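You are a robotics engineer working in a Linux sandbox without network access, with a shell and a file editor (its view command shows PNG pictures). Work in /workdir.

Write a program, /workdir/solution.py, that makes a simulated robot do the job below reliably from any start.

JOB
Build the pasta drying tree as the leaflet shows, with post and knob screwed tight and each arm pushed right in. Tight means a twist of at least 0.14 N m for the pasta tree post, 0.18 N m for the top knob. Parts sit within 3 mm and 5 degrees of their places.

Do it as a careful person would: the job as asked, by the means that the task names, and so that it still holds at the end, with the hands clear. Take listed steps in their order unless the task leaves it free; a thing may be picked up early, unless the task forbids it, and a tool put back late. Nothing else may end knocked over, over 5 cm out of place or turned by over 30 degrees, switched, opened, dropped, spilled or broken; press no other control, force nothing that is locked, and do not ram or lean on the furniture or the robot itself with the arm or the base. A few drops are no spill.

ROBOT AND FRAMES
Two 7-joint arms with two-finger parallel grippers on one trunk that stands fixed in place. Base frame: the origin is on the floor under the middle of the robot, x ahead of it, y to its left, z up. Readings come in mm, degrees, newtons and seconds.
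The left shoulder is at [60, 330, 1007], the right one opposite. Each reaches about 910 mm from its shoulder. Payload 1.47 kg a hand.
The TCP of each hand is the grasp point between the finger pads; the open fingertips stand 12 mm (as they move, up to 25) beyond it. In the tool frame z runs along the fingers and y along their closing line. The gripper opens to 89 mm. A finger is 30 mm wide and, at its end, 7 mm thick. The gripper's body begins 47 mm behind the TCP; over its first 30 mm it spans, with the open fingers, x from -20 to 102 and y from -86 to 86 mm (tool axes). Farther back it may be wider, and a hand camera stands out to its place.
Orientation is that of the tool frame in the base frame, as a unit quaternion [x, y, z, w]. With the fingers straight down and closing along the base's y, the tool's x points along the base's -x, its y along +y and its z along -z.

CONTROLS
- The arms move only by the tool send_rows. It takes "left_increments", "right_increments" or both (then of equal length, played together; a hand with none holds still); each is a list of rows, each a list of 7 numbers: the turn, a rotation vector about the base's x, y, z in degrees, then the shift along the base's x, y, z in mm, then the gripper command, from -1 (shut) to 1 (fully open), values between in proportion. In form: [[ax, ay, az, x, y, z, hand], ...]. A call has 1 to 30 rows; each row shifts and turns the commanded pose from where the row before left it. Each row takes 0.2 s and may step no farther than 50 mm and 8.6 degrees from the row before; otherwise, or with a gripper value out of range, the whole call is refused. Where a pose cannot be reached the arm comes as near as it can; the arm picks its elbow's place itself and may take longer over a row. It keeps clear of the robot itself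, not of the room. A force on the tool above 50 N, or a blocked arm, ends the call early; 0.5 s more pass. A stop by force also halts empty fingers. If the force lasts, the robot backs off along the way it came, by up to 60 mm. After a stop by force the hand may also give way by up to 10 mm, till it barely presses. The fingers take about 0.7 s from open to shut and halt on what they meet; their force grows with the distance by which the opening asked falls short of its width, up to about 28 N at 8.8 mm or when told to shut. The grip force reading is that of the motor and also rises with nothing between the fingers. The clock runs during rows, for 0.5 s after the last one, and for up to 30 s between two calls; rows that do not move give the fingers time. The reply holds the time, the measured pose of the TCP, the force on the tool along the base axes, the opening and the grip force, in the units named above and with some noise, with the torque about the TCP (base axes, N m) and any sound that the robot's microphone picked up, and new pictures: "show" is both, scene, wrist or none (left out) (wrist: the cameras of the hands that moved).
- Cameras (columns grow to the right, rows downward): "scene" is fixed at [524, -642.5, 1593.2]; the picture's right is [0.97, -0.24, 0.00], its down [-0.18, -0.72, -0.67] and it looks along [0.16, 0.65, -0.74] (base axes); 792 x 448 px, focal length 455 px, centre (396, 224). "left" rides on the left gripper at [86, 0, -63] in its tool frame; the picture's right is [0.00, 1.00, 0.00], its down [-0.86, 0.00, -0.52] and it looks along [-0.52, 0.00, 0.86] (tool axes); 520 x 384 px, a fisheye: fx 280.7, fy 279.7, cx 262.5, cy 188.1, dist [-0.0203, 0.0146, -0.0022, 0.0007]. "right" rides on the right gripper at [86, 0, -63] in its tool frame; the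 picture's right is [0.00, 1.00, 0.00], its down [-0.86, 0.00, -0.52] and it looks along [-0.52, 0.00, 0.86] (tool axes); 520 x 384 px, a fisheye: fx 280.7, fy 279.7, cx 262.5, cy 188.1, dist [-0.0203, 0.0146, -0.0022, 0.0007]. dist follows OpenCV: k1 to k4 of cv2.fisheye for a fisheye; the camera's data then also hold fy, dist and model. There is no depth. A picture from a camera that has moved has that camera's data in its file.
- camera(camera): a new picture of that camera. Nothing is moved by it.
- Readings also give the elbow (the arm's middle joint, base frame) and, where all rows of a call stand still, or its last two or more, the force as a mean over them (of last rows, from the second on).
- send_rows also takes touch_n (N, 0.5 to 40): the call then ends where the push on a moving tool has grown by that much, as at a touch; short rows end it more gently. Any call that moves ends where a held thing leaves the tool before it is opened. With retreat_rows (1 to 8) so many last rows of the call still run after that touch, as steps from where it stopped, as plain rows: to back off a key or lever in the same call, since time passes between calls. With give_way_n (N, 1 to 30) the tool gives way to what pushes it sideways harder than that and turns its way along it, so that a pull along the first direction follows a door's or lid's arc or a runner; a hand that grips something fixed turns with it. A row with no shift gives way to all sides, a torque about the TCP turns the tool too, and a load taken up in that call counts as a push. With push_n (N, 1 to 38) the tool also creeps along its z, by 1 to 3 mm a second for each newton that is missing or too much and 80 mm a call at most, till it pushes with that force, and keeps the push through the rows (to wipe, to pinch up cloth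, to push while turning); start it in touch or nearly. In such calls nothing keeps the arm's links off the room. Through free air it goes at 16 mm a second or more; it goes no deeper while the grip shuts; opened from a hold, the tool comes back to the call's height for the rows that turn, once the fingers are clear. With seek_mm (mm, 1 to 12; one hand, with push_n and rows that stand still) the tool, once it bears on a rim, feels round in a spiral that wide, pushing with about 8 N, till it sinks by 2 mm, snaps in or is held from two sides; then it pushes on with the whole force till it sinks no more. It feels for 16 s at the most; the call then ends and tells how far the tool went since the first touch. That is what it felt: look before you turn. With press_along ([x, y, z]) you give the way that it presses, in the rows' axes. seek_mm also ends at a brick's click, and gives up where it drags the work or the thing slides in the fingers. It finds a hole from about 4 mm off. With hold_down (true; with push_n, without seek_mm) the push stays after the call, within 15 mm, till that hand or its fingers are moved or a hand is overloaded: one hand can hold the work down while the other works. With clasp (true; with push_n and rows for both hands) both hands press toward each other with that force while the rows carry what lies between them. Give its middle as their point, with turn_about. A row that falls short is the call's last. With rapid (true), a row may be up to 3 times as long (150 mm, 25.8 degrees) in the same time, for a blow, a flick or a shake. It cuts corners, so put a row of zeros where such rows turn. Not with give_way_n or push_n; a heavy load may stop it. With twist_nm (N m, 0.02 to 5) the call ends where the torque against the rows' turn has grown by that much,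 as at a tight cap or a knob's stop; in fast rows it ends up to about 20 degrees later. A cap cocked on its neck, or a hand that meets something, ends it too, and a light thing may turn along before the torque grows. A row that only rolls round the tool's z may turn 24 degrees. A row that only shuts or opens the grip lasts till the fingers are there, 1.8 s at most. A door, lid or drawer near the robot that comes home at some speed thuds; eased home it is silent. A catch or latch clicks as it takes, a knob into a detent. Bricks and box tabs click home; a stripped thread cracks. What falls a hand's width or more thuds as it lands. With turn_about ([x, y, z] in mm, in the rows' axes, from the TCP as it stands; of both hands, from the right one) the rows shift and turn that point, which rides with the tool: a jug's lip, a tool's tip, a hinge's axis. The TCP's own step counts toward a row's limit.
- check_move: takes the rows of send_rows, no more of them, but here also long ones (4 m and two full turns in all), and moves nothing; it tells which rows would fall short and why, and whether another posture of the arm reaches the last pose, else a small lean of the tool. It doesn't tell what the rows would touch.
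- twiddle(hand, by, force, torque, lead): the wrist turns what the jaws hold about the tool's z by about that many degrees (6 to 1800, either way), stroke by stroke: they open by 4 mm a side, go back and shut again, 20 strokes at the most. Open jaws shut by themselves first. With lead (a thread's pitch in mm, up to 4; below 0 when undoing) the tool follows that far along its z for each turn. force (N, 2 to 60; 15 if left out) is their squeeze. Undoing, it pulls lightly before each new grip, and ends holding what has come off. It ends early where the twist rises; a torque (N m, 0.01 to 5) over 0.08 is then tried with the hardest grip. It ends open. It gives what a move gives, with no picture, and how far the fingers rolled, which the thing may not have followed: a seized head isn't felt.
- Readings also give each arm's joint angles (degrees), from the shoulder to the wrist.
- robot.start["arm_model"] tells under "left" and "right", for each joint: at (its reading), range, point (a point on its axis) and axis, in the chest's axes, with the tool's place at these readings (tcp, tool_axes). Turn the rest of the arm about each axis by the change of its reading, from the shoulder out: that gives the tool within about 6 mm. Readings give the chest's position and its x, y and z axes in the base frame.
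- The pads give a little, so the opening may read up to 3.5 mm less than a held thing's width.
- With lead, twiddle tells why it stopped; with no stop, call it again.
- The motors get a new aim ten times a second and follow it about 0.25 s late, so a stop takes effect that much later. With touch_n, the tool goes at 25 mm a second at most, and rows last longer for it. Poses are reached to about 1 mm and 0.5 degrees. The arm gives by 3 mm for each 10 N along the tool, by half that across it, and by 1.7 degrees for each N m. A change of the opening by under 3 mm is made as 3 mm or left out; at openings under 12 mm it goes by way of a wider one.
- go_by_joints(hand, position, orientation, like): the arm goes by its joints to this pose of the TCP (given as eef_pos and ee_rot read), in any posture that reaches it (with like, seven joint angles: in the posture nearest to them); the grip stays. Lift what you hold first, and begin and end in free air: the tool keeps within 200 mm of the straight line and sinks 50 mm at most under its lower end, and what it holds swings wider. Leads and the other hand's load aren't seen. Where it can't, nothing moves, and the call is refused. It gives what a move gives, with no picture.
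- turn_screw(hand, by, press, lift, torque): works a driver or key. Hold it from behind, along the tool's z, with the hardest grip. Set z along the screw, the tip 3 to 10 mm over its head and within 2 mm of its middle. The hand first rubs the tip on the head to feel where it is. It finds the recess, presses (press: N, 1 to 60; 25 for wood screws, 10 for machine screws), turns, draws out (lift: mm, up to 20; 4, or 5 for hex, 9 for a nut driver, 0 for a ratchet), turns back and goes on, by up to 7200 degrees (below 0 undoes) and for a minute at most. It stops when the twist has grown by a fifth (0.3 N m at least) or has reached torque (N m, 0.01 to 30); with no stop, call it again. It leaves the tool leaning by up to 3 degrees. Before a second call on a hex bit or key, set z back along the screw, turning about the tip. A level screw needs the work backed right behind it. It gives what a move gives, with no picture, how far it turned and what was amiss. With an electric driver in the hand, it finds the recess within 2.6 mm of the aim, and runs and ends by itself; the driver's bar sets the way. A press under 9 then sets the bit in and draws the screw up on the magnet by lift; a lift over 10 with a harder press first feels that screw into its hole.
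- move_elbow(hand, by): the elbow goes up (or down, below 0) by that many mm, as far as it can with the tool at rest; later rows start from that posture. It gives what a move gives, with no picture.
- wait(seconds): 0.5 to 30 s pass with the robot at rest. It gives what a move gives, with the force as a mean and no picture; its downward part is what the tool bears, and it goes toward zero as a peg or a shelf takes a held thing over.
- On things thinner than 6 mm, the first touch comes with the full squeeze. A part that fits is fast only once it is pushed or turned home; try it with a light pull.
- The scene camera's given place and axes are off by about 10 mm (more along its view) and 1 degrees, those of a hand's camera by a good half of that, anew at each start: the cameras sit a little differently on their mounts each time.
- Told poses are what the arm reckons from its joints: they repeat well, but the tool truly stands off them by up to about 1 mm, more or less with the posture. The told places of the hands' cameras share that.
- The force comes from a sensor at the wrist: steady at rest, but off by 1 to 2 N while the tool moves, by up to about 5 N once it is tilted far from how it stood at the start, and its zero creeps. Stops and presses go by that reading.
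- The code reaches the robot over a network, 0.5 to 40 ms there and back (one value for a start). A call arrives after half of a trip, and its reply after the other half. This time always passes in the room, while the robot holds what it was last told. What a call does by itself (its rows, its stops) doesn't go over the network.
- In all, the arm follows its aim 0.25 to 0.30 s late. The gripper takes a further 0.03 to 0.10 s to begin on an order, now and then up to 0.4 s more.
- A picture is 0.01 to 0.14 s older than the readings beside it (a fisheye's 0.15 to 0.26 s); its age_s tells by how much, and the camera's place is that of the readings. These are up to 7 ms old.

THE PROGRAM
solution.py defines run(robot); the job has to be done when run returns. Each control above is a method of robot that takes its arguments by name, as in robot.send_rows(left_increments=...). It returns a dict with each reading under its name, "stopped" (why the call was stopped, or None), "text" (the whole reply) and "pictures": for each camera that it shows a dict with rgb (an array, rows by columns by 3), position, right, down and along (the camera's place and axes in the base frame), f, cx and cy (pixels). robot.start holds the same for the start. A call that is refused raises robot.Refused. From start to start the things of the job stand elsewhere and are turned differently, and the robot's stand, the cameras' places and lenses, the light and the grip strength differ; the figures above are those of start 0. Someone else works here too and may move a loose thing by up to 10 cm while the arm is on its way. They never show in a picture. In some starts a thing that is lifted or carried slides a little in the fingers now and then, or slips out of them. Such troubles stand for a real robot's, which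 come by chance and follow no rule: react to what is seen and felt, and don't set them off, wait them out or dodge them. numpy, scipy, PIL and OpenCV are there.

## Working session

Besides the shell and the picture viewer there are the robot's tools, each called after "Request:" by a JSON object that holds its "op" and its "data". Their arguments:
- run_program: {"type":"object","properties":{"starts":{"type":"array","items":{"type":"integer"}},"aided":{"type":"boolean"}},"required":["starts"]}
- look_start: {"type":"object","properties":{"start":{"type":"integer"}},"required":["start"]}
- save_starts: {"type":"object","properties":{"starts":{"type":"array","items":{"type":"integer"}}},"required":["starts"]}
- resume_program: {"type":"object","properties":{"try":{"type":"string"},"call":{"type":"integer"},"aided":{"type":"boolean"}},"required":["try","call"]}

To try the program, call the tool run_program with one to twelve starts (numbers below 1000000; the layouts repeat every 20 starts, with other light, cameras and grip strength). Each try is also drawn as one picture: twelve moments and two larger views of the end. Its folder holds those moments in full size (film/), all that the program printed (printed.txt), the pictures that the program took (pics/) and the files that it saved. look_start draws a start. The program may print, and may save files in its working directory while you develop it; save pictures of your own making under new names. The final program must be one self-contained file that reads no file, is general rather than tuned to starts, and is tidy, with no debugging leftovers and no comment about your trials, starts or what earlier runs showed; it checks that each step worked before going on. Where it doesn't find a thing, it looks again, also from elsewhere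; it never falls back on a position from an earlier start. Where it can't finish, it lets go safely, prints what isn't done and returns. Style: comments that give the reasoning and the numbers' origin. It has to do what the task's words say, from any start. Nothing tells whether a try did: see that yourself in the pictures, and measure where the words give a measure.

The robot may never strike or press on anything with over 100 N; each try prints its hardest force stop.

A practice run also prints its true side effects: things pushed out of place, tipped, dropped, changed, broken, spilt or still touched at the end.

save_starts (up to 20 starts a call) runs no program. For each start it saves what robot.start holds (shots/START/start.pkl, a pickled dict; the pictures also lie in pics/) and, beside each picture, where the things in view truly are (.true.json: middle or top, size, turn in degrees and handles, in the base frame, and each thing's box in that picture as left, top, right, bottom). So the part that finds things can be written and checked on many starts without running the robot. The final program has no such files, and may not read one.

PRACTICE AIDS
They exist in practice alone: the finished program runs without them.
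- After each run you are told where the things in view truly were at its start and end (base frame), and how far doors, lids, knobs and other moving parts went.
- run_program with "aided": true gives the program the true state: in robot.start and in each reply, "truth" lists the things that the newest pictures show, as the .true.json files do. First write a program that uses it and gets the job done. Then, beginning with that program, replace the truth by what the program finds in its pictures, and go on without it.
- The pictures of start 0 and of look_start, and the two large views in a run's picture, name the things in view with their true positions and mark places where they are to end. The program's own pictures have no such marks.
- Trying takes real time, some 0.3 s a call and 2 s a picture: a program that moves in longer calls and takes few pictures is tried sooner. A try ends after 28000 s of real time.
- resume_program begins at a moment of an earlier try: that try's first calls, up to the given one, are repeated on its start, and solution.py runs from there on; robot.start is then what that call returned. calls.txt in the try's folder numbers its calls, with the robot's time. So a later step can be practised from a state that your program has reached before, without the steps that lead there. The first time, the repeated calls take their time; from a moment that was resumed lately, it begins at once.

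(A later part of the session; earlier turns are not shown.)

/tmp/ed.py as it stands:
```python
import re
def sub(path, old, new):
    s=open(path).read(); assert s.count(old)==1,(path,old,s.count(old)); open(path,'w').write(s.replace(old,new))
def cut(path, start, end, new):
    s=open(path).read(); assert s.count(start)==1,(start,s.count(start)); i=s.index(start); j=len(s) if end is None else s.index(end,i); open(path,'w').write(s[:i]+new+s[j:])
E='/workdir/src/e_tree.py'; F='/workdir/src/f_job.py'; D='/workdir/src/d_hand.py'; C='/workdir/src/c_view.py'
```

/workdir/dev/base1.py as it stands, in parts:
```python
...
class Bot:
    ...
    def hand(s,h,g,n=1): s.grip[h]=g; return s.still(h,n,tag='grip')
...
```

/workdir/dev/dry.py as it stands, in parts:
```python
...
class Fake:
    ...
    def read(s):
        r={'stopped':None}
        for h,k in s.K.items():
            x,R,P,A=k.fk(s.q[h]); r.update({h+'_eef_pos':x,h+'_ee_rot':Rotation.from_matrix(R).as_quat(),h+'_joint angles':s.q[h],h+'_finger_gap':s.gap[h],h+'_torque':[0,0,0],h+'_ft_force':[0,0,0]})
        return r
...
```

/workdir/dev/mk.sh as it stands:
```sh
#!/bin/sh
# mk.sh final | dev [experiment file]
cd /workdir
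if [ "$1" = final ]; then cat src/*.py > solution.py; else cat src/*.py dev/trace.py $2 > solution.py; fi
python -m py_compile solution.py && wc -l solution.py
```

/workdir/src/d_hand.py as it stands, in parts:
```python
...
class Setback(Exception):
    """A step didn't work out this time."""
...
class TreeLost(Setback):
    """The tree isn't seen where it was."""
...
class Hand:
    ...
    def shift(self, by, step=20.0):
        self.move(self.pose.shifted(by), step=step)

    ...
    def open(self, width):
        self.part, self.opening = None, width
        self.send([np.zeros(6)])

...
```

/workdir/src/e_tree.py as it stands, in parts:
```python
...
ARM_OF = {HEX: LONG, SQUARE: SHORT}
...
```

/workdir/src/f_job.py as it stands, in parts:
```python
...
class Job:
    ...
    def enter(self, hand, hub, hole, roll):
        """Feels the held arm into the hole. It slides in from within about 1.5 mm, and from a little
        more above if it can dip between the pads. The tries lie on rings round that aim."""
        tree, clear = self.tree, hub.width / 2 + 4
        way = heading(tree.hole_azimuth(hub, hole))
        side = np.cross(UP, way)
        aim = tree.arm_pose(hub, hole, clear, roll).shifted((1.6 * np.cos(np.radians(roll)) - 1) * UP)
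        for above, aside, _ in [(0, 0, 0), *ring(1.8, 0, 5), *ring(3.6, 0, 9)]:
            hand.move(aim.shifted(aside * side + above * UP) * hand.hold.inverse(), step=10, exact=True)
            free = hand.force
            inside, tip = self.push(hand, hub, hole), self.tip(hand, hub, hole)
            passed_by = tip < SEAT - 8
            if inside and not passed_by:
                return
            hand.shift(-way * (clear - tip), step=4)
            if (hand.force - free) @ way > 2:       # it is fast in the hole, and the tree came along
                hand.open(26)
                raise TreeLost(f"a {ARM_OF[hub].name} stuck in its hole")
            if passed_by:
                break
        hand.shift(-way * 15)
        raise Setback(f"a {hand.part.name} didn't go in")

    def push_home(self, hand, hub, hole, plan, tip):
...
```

```bash
cd /workdir && cat src/d_hand.py src/e_tree.py src/b_parts.py
```

```text
# ---------------------------------------------------------------- a hand

class Setback(Exception):
    """A step didn't work out this time."""


class Shortfall(Setback):
    """The arm couldn't get there from its present posture."""


class TreeLost(Setback):
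    """The tree isn't seen where it was."""


WIDE = 88.8     # the fingers' full opening
HIGH = 1085.0   # at this height the fingers pass over the finished tree


def facing(tool):
    """The azimuth that a tool pose made by lean() looks towards."""
    return azimuth_of(tool.R[:, 1]) + 90


def is_level(tool):
    """Whether the fingers point within 25 degrees of level, with the camera on top."""
    return tool.R[2, 0] > 0.9


def hand_boxes(gap):
    """Both fingers, the palm with the camera, and the wrist, as boxes in the tool frame."""
    fingers = gripper_boxes(gap)
    mirrored = [(xs, (-ys[1], -ys[0]), zs) for xs, ys, zs in fingers]
    return fingers + mirrored + [((-20, 102), (-45, 45), (-77, -47)),
                                 ((-45, 110), (-50, 50), (-130, -77)),
                                 ((-50, 50), (-50, 50), (-300, -130))]


def clearance(tool, gap, points):
    """How far the nearest of the points is from the hand."""
    if not len(points):
        return np.inf
    boxes = np.array(hand_boxes(gap), float)
    local = tool.inverse()(points)[:, None]
    outside = np.maximum(np.maximum(boxes[..., 0] - local, local - boxes[..., 1]), 0)
    return float(np.linalg.norm(outside, axis=2).min())


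class Hand:
    def __init__(self, robot, side, readings):
        self.robot, self.side, self.readings = robot, side, readings
        self.sign = 1 if side == LEFT else -1
        self.shoulder = vec(60, 330 * self.sign, 1007)
        # Its places of rest beside the tree: looking down, and level for the work on the post.
        self.rest = Pose([540, 420 * self.sign, HIGH], lean(0, 31))
        self.level_rest = Pose([740, 400 * self.sign, 1000], lean(0, 80))
        self.opening = WIDE
        self.mount, self.tint = np.zeros(6), 0.0
        self.part, self.hold = None, None       # what it holds, and that in the tool frame
        self.origin = None                      # the tool pose that puts it back

    def reading(self, name):
        return np.array(self.readings[f"{self.side}_{name}"], float)

    @property
    def pose(self):
        return Pose(self.reading("eef_pos"), Rotation.from_quat(self.reading("ee_rot")).as_matrix())

    @property
    def gap(self):
        return float(self.reading("finger_gap"))

    @property
    def force(self):
        return self.reading("ft_force")

    @property
    def twist(self):
        return self.reading("torque")[2]

    @property
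    def load(self):
        """What the hand holds, as a list of (part, pose)."""
        return [(self.part, self.pose * self.hold)] if self.part else []

    def bearing(self, point):
        return azimuth_of(point - self.shoulder)

    def reaches(self, tool):
        """From the arm's model: the wrist lies 247 behind the TCP and 76 off the tool's line
        (on the far side for a level hand), and gets 649 from the shoulder. 630 keeps the
        elbow bent."""
        q = tool.inverse()(self.shoulder) + vec(0, 0, 247)
        return np.hypot(np.hypot(q[0], q[1]) + (76 if is_level(tool) else -76), q[2]) < 630

    def within_reach(self, tool):
        """The pose, drawn level towards the shoulder as far as that takes."""
        way = -heading(self.bearing(tool.p))
        return tool.shifted(way * next((d for d in range(0, 300, 5)
                                        if self.reaches(tool.shifted(way * d))), 0))

    def rows(self, start, goal, step, turn_step=8.0):
        twist = np.r_[turn_between(start.R, goal.R), goal.p - start.p]
        count = int(max(1, np.ceil(norm(twist[:3]) / turn_step), np.ceil(norm(twist[3:]) / step)))
        return [twist / count] * count

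    def send(self, rows, **options):
        """Plays rows of (turn, shift) with the present opening. Tells whether they were stopped."""
        grip = min(self.opening / (WIDE / 2) - 1, 1.0)
        rows = [[*map(float, row), float(grip)] for row in rows]
        for i in range(0, len(rows), 30):
            reply = self.robot.send_rows(**{self.side + "_increments": rows[i:i + 30]}, **options)
            self.readings.update(reply)
            if reply["stopped"]:
                break
        if self.part and (self.gap < self.part.width / 3 or "left the" in str(reply["stopped"])):
            name, self.part = self.part.name, None
            raise Setback(f"the {name} slipped out of the fingers")
        return bool(reply["stopped"])

    def move(self, *goals, step=40.0, turn_step=8.0, exact=False):
        """Goes through free air by way of the goals. The arm sags by 1 to 3 mm, differently
        from place to place, so an exact move ends with corrections."""
        path = [self.pose, *goals]
        rows = [row for a, b in zip(path, path[1:]) for row in self.rows(a, b, step, turn_step)]
        for _ in range(4 if exact else 1):
            if self.send(rows + [np.zeros(6)] * exact):
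                raise Setback(f"the {self.side} hand met something on its way")
            rows = self.rows(self.pose, goals[-1], step)
            if norm(rows[0][3:]) < 0.6 and norm(rows[0][:3]) < 0.35:
                break
        if norm(self.pose.p - goals[-1].p) > 15:
            raise Shortfall(f"the {self.side} hand fell short of its aim")

    def shift(self, by, step=20.0):
        self.move(self.pose.shifted(by), step=step)

    def feel(self, by, force, step=5.0):
        """Shifts till it touches something with that force. Tells whether it did."""
        return self.send(self.rows(self.pose, self.pose.shifted(by), step), touch_n=force)

    def worm(self, way, length, force, sense):
        """Feels its way along the held arm's line, half a mm a row, rolling the arm by 5 degrees
        to either side. Tells whether it touched something with that force."""
        rows = [np.r_[way * sense * (2.5 if (i + 2) % 8 < 4 else -2.5), way * 0.5]
                for i in range(int(np.clip(2 * length, 4, 30)))]
        return self.send(rows, turn_about=(self.pose.R @ self.hold.p).tolist(), touch_n=force)

    def stir(self, radius, press):
        """One small level circle, pressing that many mm on downwards."""
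        path = [vec(0, 0, 0), *(radius * heading(a) - press * UP for a in range(0, 361, 45)),
                -press * UP]
        self.send([np.r_[0, 0, 0, step] for step in np.diff(path, axis=0)])

    def swing(self, centre, degrees, step=8.0, **options):
        """Turns about the vertical line through `centre`. Tells whether it was stopped."""
        count = int(np.ceil(abs(degrees) / step))
        return self.send([vec(0, 0, degrees / count, 0, 0, 0)] * count,
                         turn_about=at_height(centre - self.pose.p, 0).tolist(), **options)

    def open(self, width):
        self.part, self.opening = None, width
        self.send([np.zeros(6)])

    def shut_on(self, width):
        """Shuts the fingers. Tells whether they met something that wide (the pads give 3.5)."""
        self.open(0)
        return -4.5 < self.gap - width < 3

    def look(self):
        """A picture may be 0.26 s older than its readings, so the hand has to be at rest."""
        for _ in range(4):
            before = self.pose
            self.send([np.zeros(6)])
            if norm(self.pose.p - before.p) < 0.6:
                break
        picture = self.robot.camera(camera=self.side)["pictures"][self.side]
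        return View(picture, self.pose, self.gap, self.mount, self.tint)

    def seen_load(self, view, others=()):
        """Where a picture shows the held part, which may have sunk between the pads and turned
        about their closing line. Each mm of that has to fit a little better."""
        part, pose = self.load[0]
        x, y, z = self.pose.R.T
        down = self.pose.R @ -self.origin.R[2]      # as it was when the part was lifted
        freedom = shifts(5, x, z) + turns(5, y)
        if abs(y @ view.eye.axis) < 0.5:    # seen along the pads, half a mm across them matters
            freedom += shifts(1, y)
        fits = [fit([view], part, pose.nudged(np.r_[sunk * down, turned * y]), freedom, 5, others)
                for sunk in (0, 6, 12) for turned in {-sunk, 0, sunk}]
        seen, score = max(fits, key=lambda f: f[1] - 0.01 * norm(f[0].p - pose.p))
        return seen if score > 0.5 else pose

    def raise_elbow(self):
        """Stroke after stroke, the elbow creeps sideways and down."""
        if abs(self.reading("joint angles")[2]) > 20:
            self.readings.update(self.robot.move_elbow(hand=self.side, by=100))

    def take_posture(self, goal):
        """Goes to the goal by the joints, elbow up and nothing twisted. Rows let the joints drift
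        towards their stops, most of all where the tool swings through the forearm's line."""
        joints = self.reading("joint angles")
        if norm(self.pose.p - goal.p) < 20 and np.abs(joints[::2]).max() < 25:
            return
        try:
            self.readings.update(self.robot.go_by_joints(
                hand=self.side, position=goal.p.tolist(),
                orientation=Rotation.from_matrix(goal.R).as_quat().tolist(),
                like=[0, 0, 0, 120, 0, -60 if is_level(goal) else 50, 0]))
        except self.robot.Refused:
            self.move(goal)


# ---------------------------------------------------------------- the tree so far

ARM_OF = {HEX: LONG, SQUARE: SHORT}
SEAT = 10.5     # an arm that is right in ends this far from the tree's axis


def surface(things):
    """Points on the (part, pose) pairs, close enough together to check a hand's clearance."""
    points = [np.empty((0, 3))]
    for part, pose in things:
        for solid in part.solids:
            low, high = solid[:, 2].min(), solid[:, 2].max()
            if part.sides:
                base = solid[:part.sides]
                solid = np.vstack(np.linspace(base, np.roll(base, 1, axis=0), 8, endpoint=False))
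            else:
                radius = np.linalg.norm(solid[:, :2], axis=1).max()
                solid = ring(radius, 0, int(8 + radius))
            heights = np.linspace(low, high, int((high - low) / 8) + 2)
            points += [pose(solid * [1, 1, 0] + z * UP) for z in heights]
    return np.vstack(points)


class Tree:
    """What has been built, in a frame under the foot's middle that turns with the hubs."""

    def __init__(self, foot):
        self.frame = foot
        self.stack = {FOOT: standing([0, 0, 0])}
        self.arms = set()       # the filled holes, as (hub, number)

    def point(self, z):
        return at_height(self.frame.p, z)

    def pose_of(self, part):
        return self.frame * self.stack[part]

    def add(self, part, yaw=0.0, above=0.0):
        self.stack[part] = self.frame.inverse() * standing(self.point(TREE_Z[part] + above), yaw)

    def skew(self):
        """The azimuth of the line on which both hubs have holes."""
        if SQUARE not in self.stack:
            return 0.0
        return min(wrap(self.pose_of(SQUARE).yaw + vec(0, 90), 180),
                   key=lambda azimuth: abs(wrap(azimuth - self.pose_of(HEX).yaw, 60)))

    def free_holes(self, hub):
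        return [hole for hole in range(hub.sides) if (hub, hole) not in self.arms]

    def hole_azimuth(self, hub, hole):
        """The way in which an arm is pushed into that hole."""
        return self.pose_of(hub).yaw + hole * 360 / hub.sides

    def arm_pose(self, hub, hole, tip=SEAT, roll=0.0):
        """An arm in line with the hole, its tip that far from the axis, rolled about itself."""
        azimuth = self.hole_azimuth(hub, hole)
        centre = self.pose_of(hub).p - heading(azimuth) * (tip + ARM_OF[hub].length / 2)
        return lying(centre, azimuth) * standing([0, 0, 0], roll)

    def arm_things(self):
        return [(ARM_OF[hub], self.arm_pose(hub, hole)) for hub, hole in self.arms]

    def things(self):
        return [(part, self.pose_of(part)) for part in self.stack] + self.arm_things()

    def shape(self, parts):
        """These parts of the stack as one."""
        places = [(part, self.stack[part]) for part in parts]
        return Part("tree", "dark", 200, [pose(s) for part, pose in places for s in part.solids],
                    [(pose(line), normals @ pose.R.T)
                     for part, pose in places for line, normals in part.marks])

    def besides(self, pose):
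        """All of the tree but the part that is there."""
        return [thing for thing in self.things() if norm(thing[1].p - pose.p) > 1]

    def locate(self, view, others=(), spin=False):
        """Brings the frame up to date from a picture; its turn only with `spin`, which needs
        a good view of the upper hub. Tells whether the tree was seen there."""
        hubs = [hub for hub in (SQUARE, HEX) if spin and hub in self.stack]
        shape, others = self.shape(self.stack), self.arm_things() + list(others)
        frame, score = fit([view], shape, self.frame, SLIDE, 11, others)
        # From close by, a few mm are more pixels than a fit spans.
        for start in [frame.shifted(6 * heading(a)) for a in range(0, 360, 60) if score < 0.7]:
            frame, score = best((frame, score), fit([view], shape, start, SLIDE, 11, others))
        before, self.frame = self.frame, frame
        if hubs:
            frame = frame.swung(frame.p, self.turn_of(view, hubs[0]))
            frame, score = fit([view], shape, frame, SLIDE, 5, others)
        self.frame = frame if score > 0.5 else before
        return score > 0.5

    def turn_of(self, view, hub):
        """By how much the hub is seen to be turned from its pose in the model; 0 if unclear."""
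        pose = self.pose_of(hub)
        others = self.besides(pose)
        seen, score = fit([view], hub, pose, SLIDE + SPIN, 7, others)
        for angle in np.arange(10, 360 / hub.sides, 10) if score < 0.7 else ():
            start = pose.swung(pose.p, angle)
            seen, score = best((seen, score), fit([view], hub, start, SLIDE + SPIN, 7, others))
        return wrap(seen.yaw - pose.yaw, 360 / hub.sides) if score > 0.5 else 0.0

    def height_of(self, view, part):
        """The height at which a part of the stack is seen, or None."""
        others = self.besides(self.pose_of(part))
        pose, score = fit([view], part, self.pose_of(part), RISE, 7, others)
        return pose.p[2] if score > 0.5 and colour_share(view, part, pose, others) > 0.5 else None

    def tip_of(self, view, hub, hole):
        """How far from the axis the tip of the hole's arm is, going by its outer end, or None if
        no arm is seen. The play in the hole lets an arm droop by about 2 degrees."""
        part, seated = ARM_OF[hub], self.arm_pose(hub, hole)
        others, side = self.besides(seated), seated.R[:, 1]
        drooped = seated.nudged(np.r_[-0.03 * part.length / 2 * UP, -2 * side])
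        freedom = shifts(5, seated.axis) + shifts(2, side) + turns(1, UP)
        drooped, _ = fit([view], part, drooped, freedom[1:], 7, others)      # the flanks first
        # Pale wood on the table has a weaker end than some edges beyond it. So the searches for
        # it are narrow, and each mm further out has to fit a little better.
        fits = [fit([view], part, drooped.shifted(-out * seated.axis), freedom, 3, others)
                for out in range(0, 16, 3)]
        pose, score = max(fits, key=lambda f: f[1] - 0.01 * norm(f[0].p - drooped.p))
        if score < 0.55 or colour_share(view, part, pose, others) < 0.5:
            return None
        return SEAT + (seated.p - pose.p) @ seated.axis


# ---------------------------------------------------------------- the parts
# Sizes (mm) were measured on the parts. A part is a few convex solids, each given by its corners,
# about its own z axis, and marks: rims and creases with the normals of the faces they lie on.

def ring(radius, z, n=48, phase=0.0):
    a = np.radians(phase + np.arange(n) * 360 / n)
    return np.column_stack([radius * np.cos(a), radius * np.sin(a), np.full(n, float(z))])


def lathe(*profile, n=32):
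    return np.vstack([ring(radius, z, n) for radius, z in profile])


def box(xs, ys, zs):
    return np.array([(x, y, z) for x in xs for y in ys for z in zs], float)


def rim(points, *normals):
    return np.vstack([points, points[:1]]), np.array(normals)


class Part:
    def __init__(self, name, colour, width, solids, marks=(), sides=0):
        self.name, self.colour, self.width = name, colour, width
        self.solids, self.marks, self.sides = solids, list(marks), sides
        self.faces = [np.unique(ConvexHull(s).equations.round(4), axis=0) for s in solids]
        heights = np.vstack(solids)[:, 2]
        self.low, self.high = heights.min(), heights.max()
        self.length = self.high - self.low

    def hides(self, eye, points, grown):
        """Which points lie in or behind the part, grown by that much (all in its own frame)."""
        hidden = np.zeros(len(points), bool)
        for faces in self.faces:
            start = faces[:, :3] @ eye + faces[:, 3] - grown
            end = points @ faces[:, :3].T + faces[:, 3] - grown
            share = start / (start - end + 1e-12)
            enters = np.where(start > 0, np.where(end < 0, share, 2), 0).max(1)
            leaves = np.where((start < 0) & (end > 0), share, 1).min(1)
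            hidden |= enters < leaves
        return hidden


def hub(name, sides, width):
    """A prism 26 high with a bore of 17 and a hole of 10.5 in each side; x goes through a hole."""
    radius = width / 2 / np.cos(np.pi / sides)
    top, bottom = (ring(radius, z, sides, -180 / sides) for z in (13, -13))
    marks = [rim(ring(8.5, 13), UP), rim(ring(8.5, -13), -UP)]
    for i in range(sides):
        face, before = heading(i * 360 / sides), heading((i - 1) * 360 / sides)
        marks += [rim(lying(face * width / 2, i * 360 / sides)(ring(5.25, 0, 24)), face),
                  (top[[i, (i + 1) % sides]], np.array([face, UP])),
                  (np.array([top[i], bottom[i]]), np.array([face, before]))]
    return Part(name, "dark", width, [np.vstack([top, bottom])], marks, sides)


def arm(name, length):
    return Part(name, "pale", 10, [lathe((5.05, -length / 2), (5.05, length / 2), n=24)])


FOOT = Part("foot", "dark", 200, [lathe((100, 3), (100, 23), (95, 28), n=96)])
POST = Part("post", "pale", 26,
            [lathe((13.1, -130), (13.1, 20)), lathe((8.05, 20), (8.05, 112), (5.7, 115))])
HEX = hub("six-sided hub", 6, 56)
SQUARE = hub("square hub", 4, 54)
SPACER = Part("spacer", "pale", 27, [lathe((14.1, -22.3), (14.1, 22.3))],
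              [rim(ring(r, 22.3 * end), UP * end) for r in (8.4, 14.1) for end in (1, -1)])
KNOB = Part("knob", "red", 33, [lathe((14.3, -17), (15.9, -12), (16.8, -6), (17.3, 0), (17, 6),
                                      (14.5, 11), (9.4, 14.5), (4, 17))])
LONG = arm("long arm", 190)
SHORT = arm("short arm", 135)

TABLE_Z, TRAY_Z = 740.0, 744.0
# Heights of the parts' origins in the finished tree: the foot is 28 thick, the post's shoulder
# is 150 above it, and the hubs (26), the spacer (45) and the knob (34) are stacked on that.
TREE_Z = {FOOT: TABLE_Z, POST: 898.0, HEX: 931.0, SPACER: 966.5, SQUARE: 1002.0, KNOB: 1032.0}


def finger_tip(gap):
    """How far the fingertips stand beyond the TCP: they swing on links 57 long."""
    return np.sqrt(57 ** 2 - (gap / 2 - 8) ** 2) - 32


def gripper_boxes(gap):
    """Pad, knuckle and links of the finger on the +y side, as (xs, ys, zs) in the tool frame."""
    y, z = gap / 2, finger_tip(gap)
    return [((-15, 15), (y, y + 8), (z - 52, z)),
            ((-11, 11), (y, y + 15), (z - 60, z - 18)),
            ((-19, 19), (0.7 * y, y + 22), (z - 85, z - 48)),
            ((-12, 12), (y, y + 45), (z - 90, z - 60))]
```

```bash
cd /workdir && cat > /tmp/e1.py <<'EOF'
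exec(open('/tmp/ed.py').read())
sub(F, '''            hand.shift(-way * (clear - tip), step=4)
            if (hand.force - free) @ way > 2:       # it is fast in the hole, and the tree came along
                hand.open(26)
                raise TreeLost(f"a {ARM_OF[hub].name} stuck in its hole")
            if passed_by:
                break
        hand.shift(-way * 15)
        raise Setback(f"a {hand.part.name} didn't go in")
''', '''            hand.shift(-way * (clear - tip), step=4)
            if passed_by or (hand.force - free) @ way > 2:
                break
        hand.shift(-way * 12, step=4)
        if (hand.force - free) @ way > 2.5:     # it is fast in the hole, and the tree leans along
            hand.open(26)
            raise TreeLost(f"a {ARM_OF[hub].name} stuck in its hole")
        raise Setback(f"a {hand.part.name} didn't go in")
''')
EOF
python /tmp/e1.py && cat dev/dall.sh && dev/mk.sh dev && cat dev/trace.py
```

```text
#!/bin/sh
cd /workdir
(python dev/dry.py 0 1 2 3 4 5 6 7 8 9 > /tmp/d1 2>&1 & python dev/dry.py 10 11 12 13 14 15 16 17 18 19 > /tmp/d2 2>&1; wait)
cat /tmp/d1 /tmp/d2 | wc -l; cat /tmp/d1 /tmp/d2 | sed 's/  */ /g' | cut -c1-170 | head -${1:-25}
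1808 solution.py


# ================================================================ DEV TRACE
import pickle as _pk, sys as _sys, time as _time, traceback as _tb
np.set_printoptions(precision=1, suppress=True, linewidth=220)
KEY={FOOT:'foot',POST:'post',HEX:'six',SQUARE:'square',SPACER:'spacer',KNOB:'knob',LONG:'long',SHORT:'short'}
class T: n=0; truth=None; calls=0; job=None; last=None
def log(*a):
    with open('log.txt','a') as f: f.write(' '.join(('%.2f'%x if isinstance(x,float) else str(x)) for x in a)+'\n')
def _who(skip=('send','move','shift','feel','swing','stir','worm','open','shut_on','look','_send','_look','_move','w','left','<genexpr>')):
    f=_sys._getframe(1); inner=''
    while f.f_code.co_name in skip: 
        if f.f_code.co_name[0]!='_' and f.f_code.co_name!='send': inner=f.f_code.co_name
        f=f.f_back
    return '%s.%s'%(f.f_code.co_name,inner)
def _true(part,p):
    c=[x for x in (T.truth or []) if KEY[part] in x['name']]
    return min(c,key=lambda x:norm(p-x['centre'])) if c else None
_send0=Hand.send
def _send(s,rows,**o):
    try: return _send0(s,rows,**o)
    finally:
        r=s.readings; w=_who()
        if not w.endswith('.look'):
            log('  ',w,s.side[0],'t%d'%r['time'],s.pose.p,'az%.1f'%wrap(facing(s.pose)),'F',s.reading('ft_force'),'Tz%.2f'%s.reading('torque')[2],'g%.1f'%s.gap,'J',*np.int32(s.reading('joint angles')),('STOP '+r['stopped'][:60]) if r.get('stopped') else '', *[l for l in r['text'].split('\n') if 'sound' in l or 'hear' in l or 'short' in l])
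Hand.send=_send
_cam=None
_look0=Hand.look
def _look(s):
    v=_look0(s); T.n+=1; w=_who(('look','_look','sight_tree','w')).split('.')[0]
    v.name='%03d_%s'%(T.n,w); v.truth=T.truth
    tr=T.job.tree
    st=None if tr is None else dict(frame=(tr.frame.p,tr.frame.R),stack={KEY[k]:(p.p,p.R) for k,p in tr.stack.items()},arms={KEY[h]:[i for g,i in tr.arms if g is h] for h in (HEX,SQUARE)})
    _pk.dump(dict(pic=v.picture,last={k:x for k,x in s.readings.items() if k not in('pictures',)},truth=T.truth,mount=s.mount,tint=s.tint,side=s.side,tree=st,held=(KEY[s.part],s.hold.p,s.hold.R) if s.part else None),open(v.name+'.pkl','wb'))
    log('LOOK',v.name,'t%d'%s.readings['time'],'call',T.calls)
    if s.part:
        p=s.load[0][1]; x=_true(s.part,p.p)
        if x: log('   held-true',p.p-x['centre'],'ztop',x['foot_top_z'],'tilt',x['tilt'],'yaw',x['yaw'])
    on=[x for x in T.truth or [] if x['centre'][2]>800 or 'foot' in x['name']]
    ax=[x for x in on if 'post' in x['name'] and x['tilt'] is not None]
    if on and w not in('take','survey','calibrate'):
        c=vec(*ax[0]['centre']) if ax else None
        log('   TRUE',*[('%s r%.1f z%d y%d;'%(x['name'][:1].upper(),norm((vec(*x['centre'])-c)[:2]),x['centre'][2],x['yaw']) if 'drying' in x['name'] and c is not None else '%s %s y%d t%d;'%(x['name'].replace('pasta tree ','')[:4],np.int32(x['centre']),x['yaw'],x['tilt'])) for x in on])
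    return v
Hand.look=_look
_refit0=refit
def refit(view,part,pose,others=(),*a,**k):
    p,s=_refit0(view,part,pose,others,*a,**k)
    if _sys._getframe(1).f_code.co_name not in('find','<listcomp>'):
        x=_true(part,p.p); log('   refit',part.name,'s',s,'moved',p.p-pose.p,'err',x and p.p-x['centre'])
    return p,s
_find0=find
def find(view,part,*a,**k):
    F=_find0(view,part,*a,**k)
    e=[norm(p.p-_true(part,p.p)['centre']) if _true(part,p.p) else -1 for p in F]
    log('   find',part.name,len(F),np.array(e)); return F
_cal0=calibrate
def calibrate(views,foot):
    r=_cal0(views,foot); x=_true(FOOT,foot.p); log('   CAL',np.round(r[0],2).tolist(),r[1].p,'s',r[2],x and x['centre']); return r
_loc0=Tree.locate
def _loc(s,view,*a,**k):
    f=s.frame; r=_loc0(s,view,*a,**k); x=_true(POST if POST in s.stack else FOOT,f.p); h=_true(HEX,f.p)
    log('   locate',r,'by',(s.frame.p-f.p)[:2],'%.1f'%wrap(s.frame.yaw-f.yaw),'err',x and (s.frame.p-x['centre'])[:2],HEX in s.stack and h and '%.1f'%wrap(s.pose_of(HEX).yaw-h['yaw'],30),'s',agreement(view,s.shape(s.stack),s.frame,s.arm_things()+list(a[0] if a else ()))); return r
Tree.locate=_loc
_ho0=Tree.height_of
def _ho(s,view,part):
    r=_ho0(s,view,part); x=_true(part,s.pose_of(part).p); log('   height',part.name,r and float(r),'true',x and x['centre'][2],'hub yaw err',*['%.1f'%wrap(s.pose_of(h).yaw-_true(h,s.frame.p)['yaw'],30) for h in (HEX,SQUARE) if h in s.stack and _true(h,s.frame.p)]); return r
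Tree.height_of=_ho
_sa0=Tree.tip_of
def _sa(s,view,hub,hole):
    part=ARM_OF[hub]; r=_sa0(s,view,hub,hole); x=_true(part,s.arm_pose(hub,hole).p); h=_true(hub,s.frame.p)
    log('   ARM tip',r if r is None else float(r),'true',x and h and norm((vec(*x['centre'])-h['centre'])[:2])-part.length/2); return r
Tree.tip_of=_sa
_sl0=Hand.seen_load
def _sl(s,view,others=()):
    r=_sl0(s,view,others); part,pose=s.load[0]; x=_true(part,pose.p); e=np.outer([part.low,0,part.high],UP)
    log('   HOLD',part.name,'seen-believed',np.linalg.norm(r(e)-pose(e),axis=1),r.p-pose.p,'ang',float(turn_between(pose.R,r.R)@s.pose.R[:,1]),'true-believed',x and x['centre']-pose.p,'s',agreement(view,part,r,others),'unseen' if r.p is pose.p or not norm(r.p-pose.p) else '')
    _pk.dump(dict(part=KEY[part],tool=(s.pose.p,s.pose.R),hold=(s.hold.p,s.hold.R),origin=(s.origin.p,s.origin.R),gap=s.gap),open(view.name+'.hold','wb')); return r
Hand.seen_load=_sl
_re0=Hand.raise_elbow
def _re(s):
    j=s.reading('joint angles'); p=s.pose.p; _re0(s)
    if abs(j[2])>20: log('   elbow',j,s.reading('joint angles'),s.pose.p-p,s.readings['text'][:80].replace('\n',' '))
Hand.raise_elbow=_re
_tp0=Hand.take_posture
def _tp(s,g):
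    j=s.reading('joint angles'); t=s.readings['time']; _tp0(s,g)
    if s.readings['time']>t: log('   posture',np.int32(j),np.int32(s.reading('joint angles')),s.pose.p,'dt',s.readings['time']-t,s.readings.get('stopped'))
Hand.take_posture=_tp
_mv0=Hand.move
def _move(s,*goals,**k):
    tr=T.job.tree
    if tr is not None and len(tr.stack)>1:
        P=surface(tr.things()); path=[s.pose,*goals]; c=[]
        for a,b in zip(path,path[1:]):
            t=np.r_[b.p-a.p,turn_between(a.R,b.R)]
            c+=[clearance(a.nudged(t*u),max(s.opening,s.gap),P) for u in np.linspace(0,1,8)]
        if min(c)<min(c[0],c[-1],15)-1: log('   NEAR',_who(),np.array(c))
    if not all(s.reaches(g) for g in goals): log('   FAR',_who(),goals[-1].p)
    return _mv0(s,*goals,**k)
Hand.move=_move
_si=Setback.__init__
def _setback(s,*a): log('SETBACK',*a); _si(s,*a)
Setback.__init__=_setback
def _step(name):
    f=getattr(Job,name)
    def w(s,*a,**k):
        log('== STEP',name,*[getattr(x,'name',getattr(x,'side',x)) for x in a],'call',T.calls,'t',s.left.readings['time'])
        if s.tree is not None:
            tr=s.tree
            _pk.dump(dict(mounts=[(h.mount,h.tint,h.opening) for h in (s.left,s.right)],trays=[s.trays[h] for h in (s.left,s.right)],frame=(tr.frame.p,tr.frame.R),stack={KEY[k]:(p.p,p.R) for k,p in tr.stack.items()},arms={KEY[h]:[i for g,i in tr.arms if g is h] for h in (HEX,SQUARE)},n=T.n,spot=s.spot),open('state_%04d.pk'%T.calls,'wb'))
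        return f(s,*a,**k)
    setattr(Job,name,w)
for _n in ('get_ready','set_post','thread','screw','place_tree','align_hubs','add_arm'): _step(_n)
class _Robot:
    def __init__(s,r): s._r=r; s.start=r.start; s.Refused=r.Refused
    def __getattr__(s,n):
        f=getattr(s._r,n)
        def g(**k):
            T.calls+=1; r=f(**k)
            if n=='camera':
                t=r.get('truth'); T.truth=t.get('things',t) if isinstance(t,dict) else t
            return r
        return g
_ji=Job.__init__
def _jinit(s,r): _ji(s,r); T.job=s
Job.__init__=_jinit
def restore(robot):
    job=Job(robot); d=_pk.loads(STATE); K={v:k for k,v in KEY.items()}
    for h,(m,t,o),tray in zip((job.left,job.right),d['mounts'],d['trays']): h.mount,h.tint,h.opening=m,t,o; job.trays[h]=tray
    job.tree=Tree(Pose(*d['frame'])); job.tree.stack={K[k]:Pose(*p) for k,p in d['stack'].items()}
    job.tree.arms={(K[h],i) for h,a in d['arms'].items() for i in a}; T.n=d['n']; job.spot=d.get('spot',job.tree.frame.p)
    if d['held']:
        h=getattr(job,d['held'][0]); h.part=K[d['held'][1]]; h.hold=Pose(*d['held'][2:])
    return job
_run0=run
def run(robot):
    t=_time.process_time()
    try: (experiment if 'experiment' in globals() else _run0)(_Robot(robot))
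    except Exception: log(_tb.format_exc()); print(_tb.format_exc()[-400:])
    log('END cpu',_time.process_time()-t,'calls',T.calls)
```

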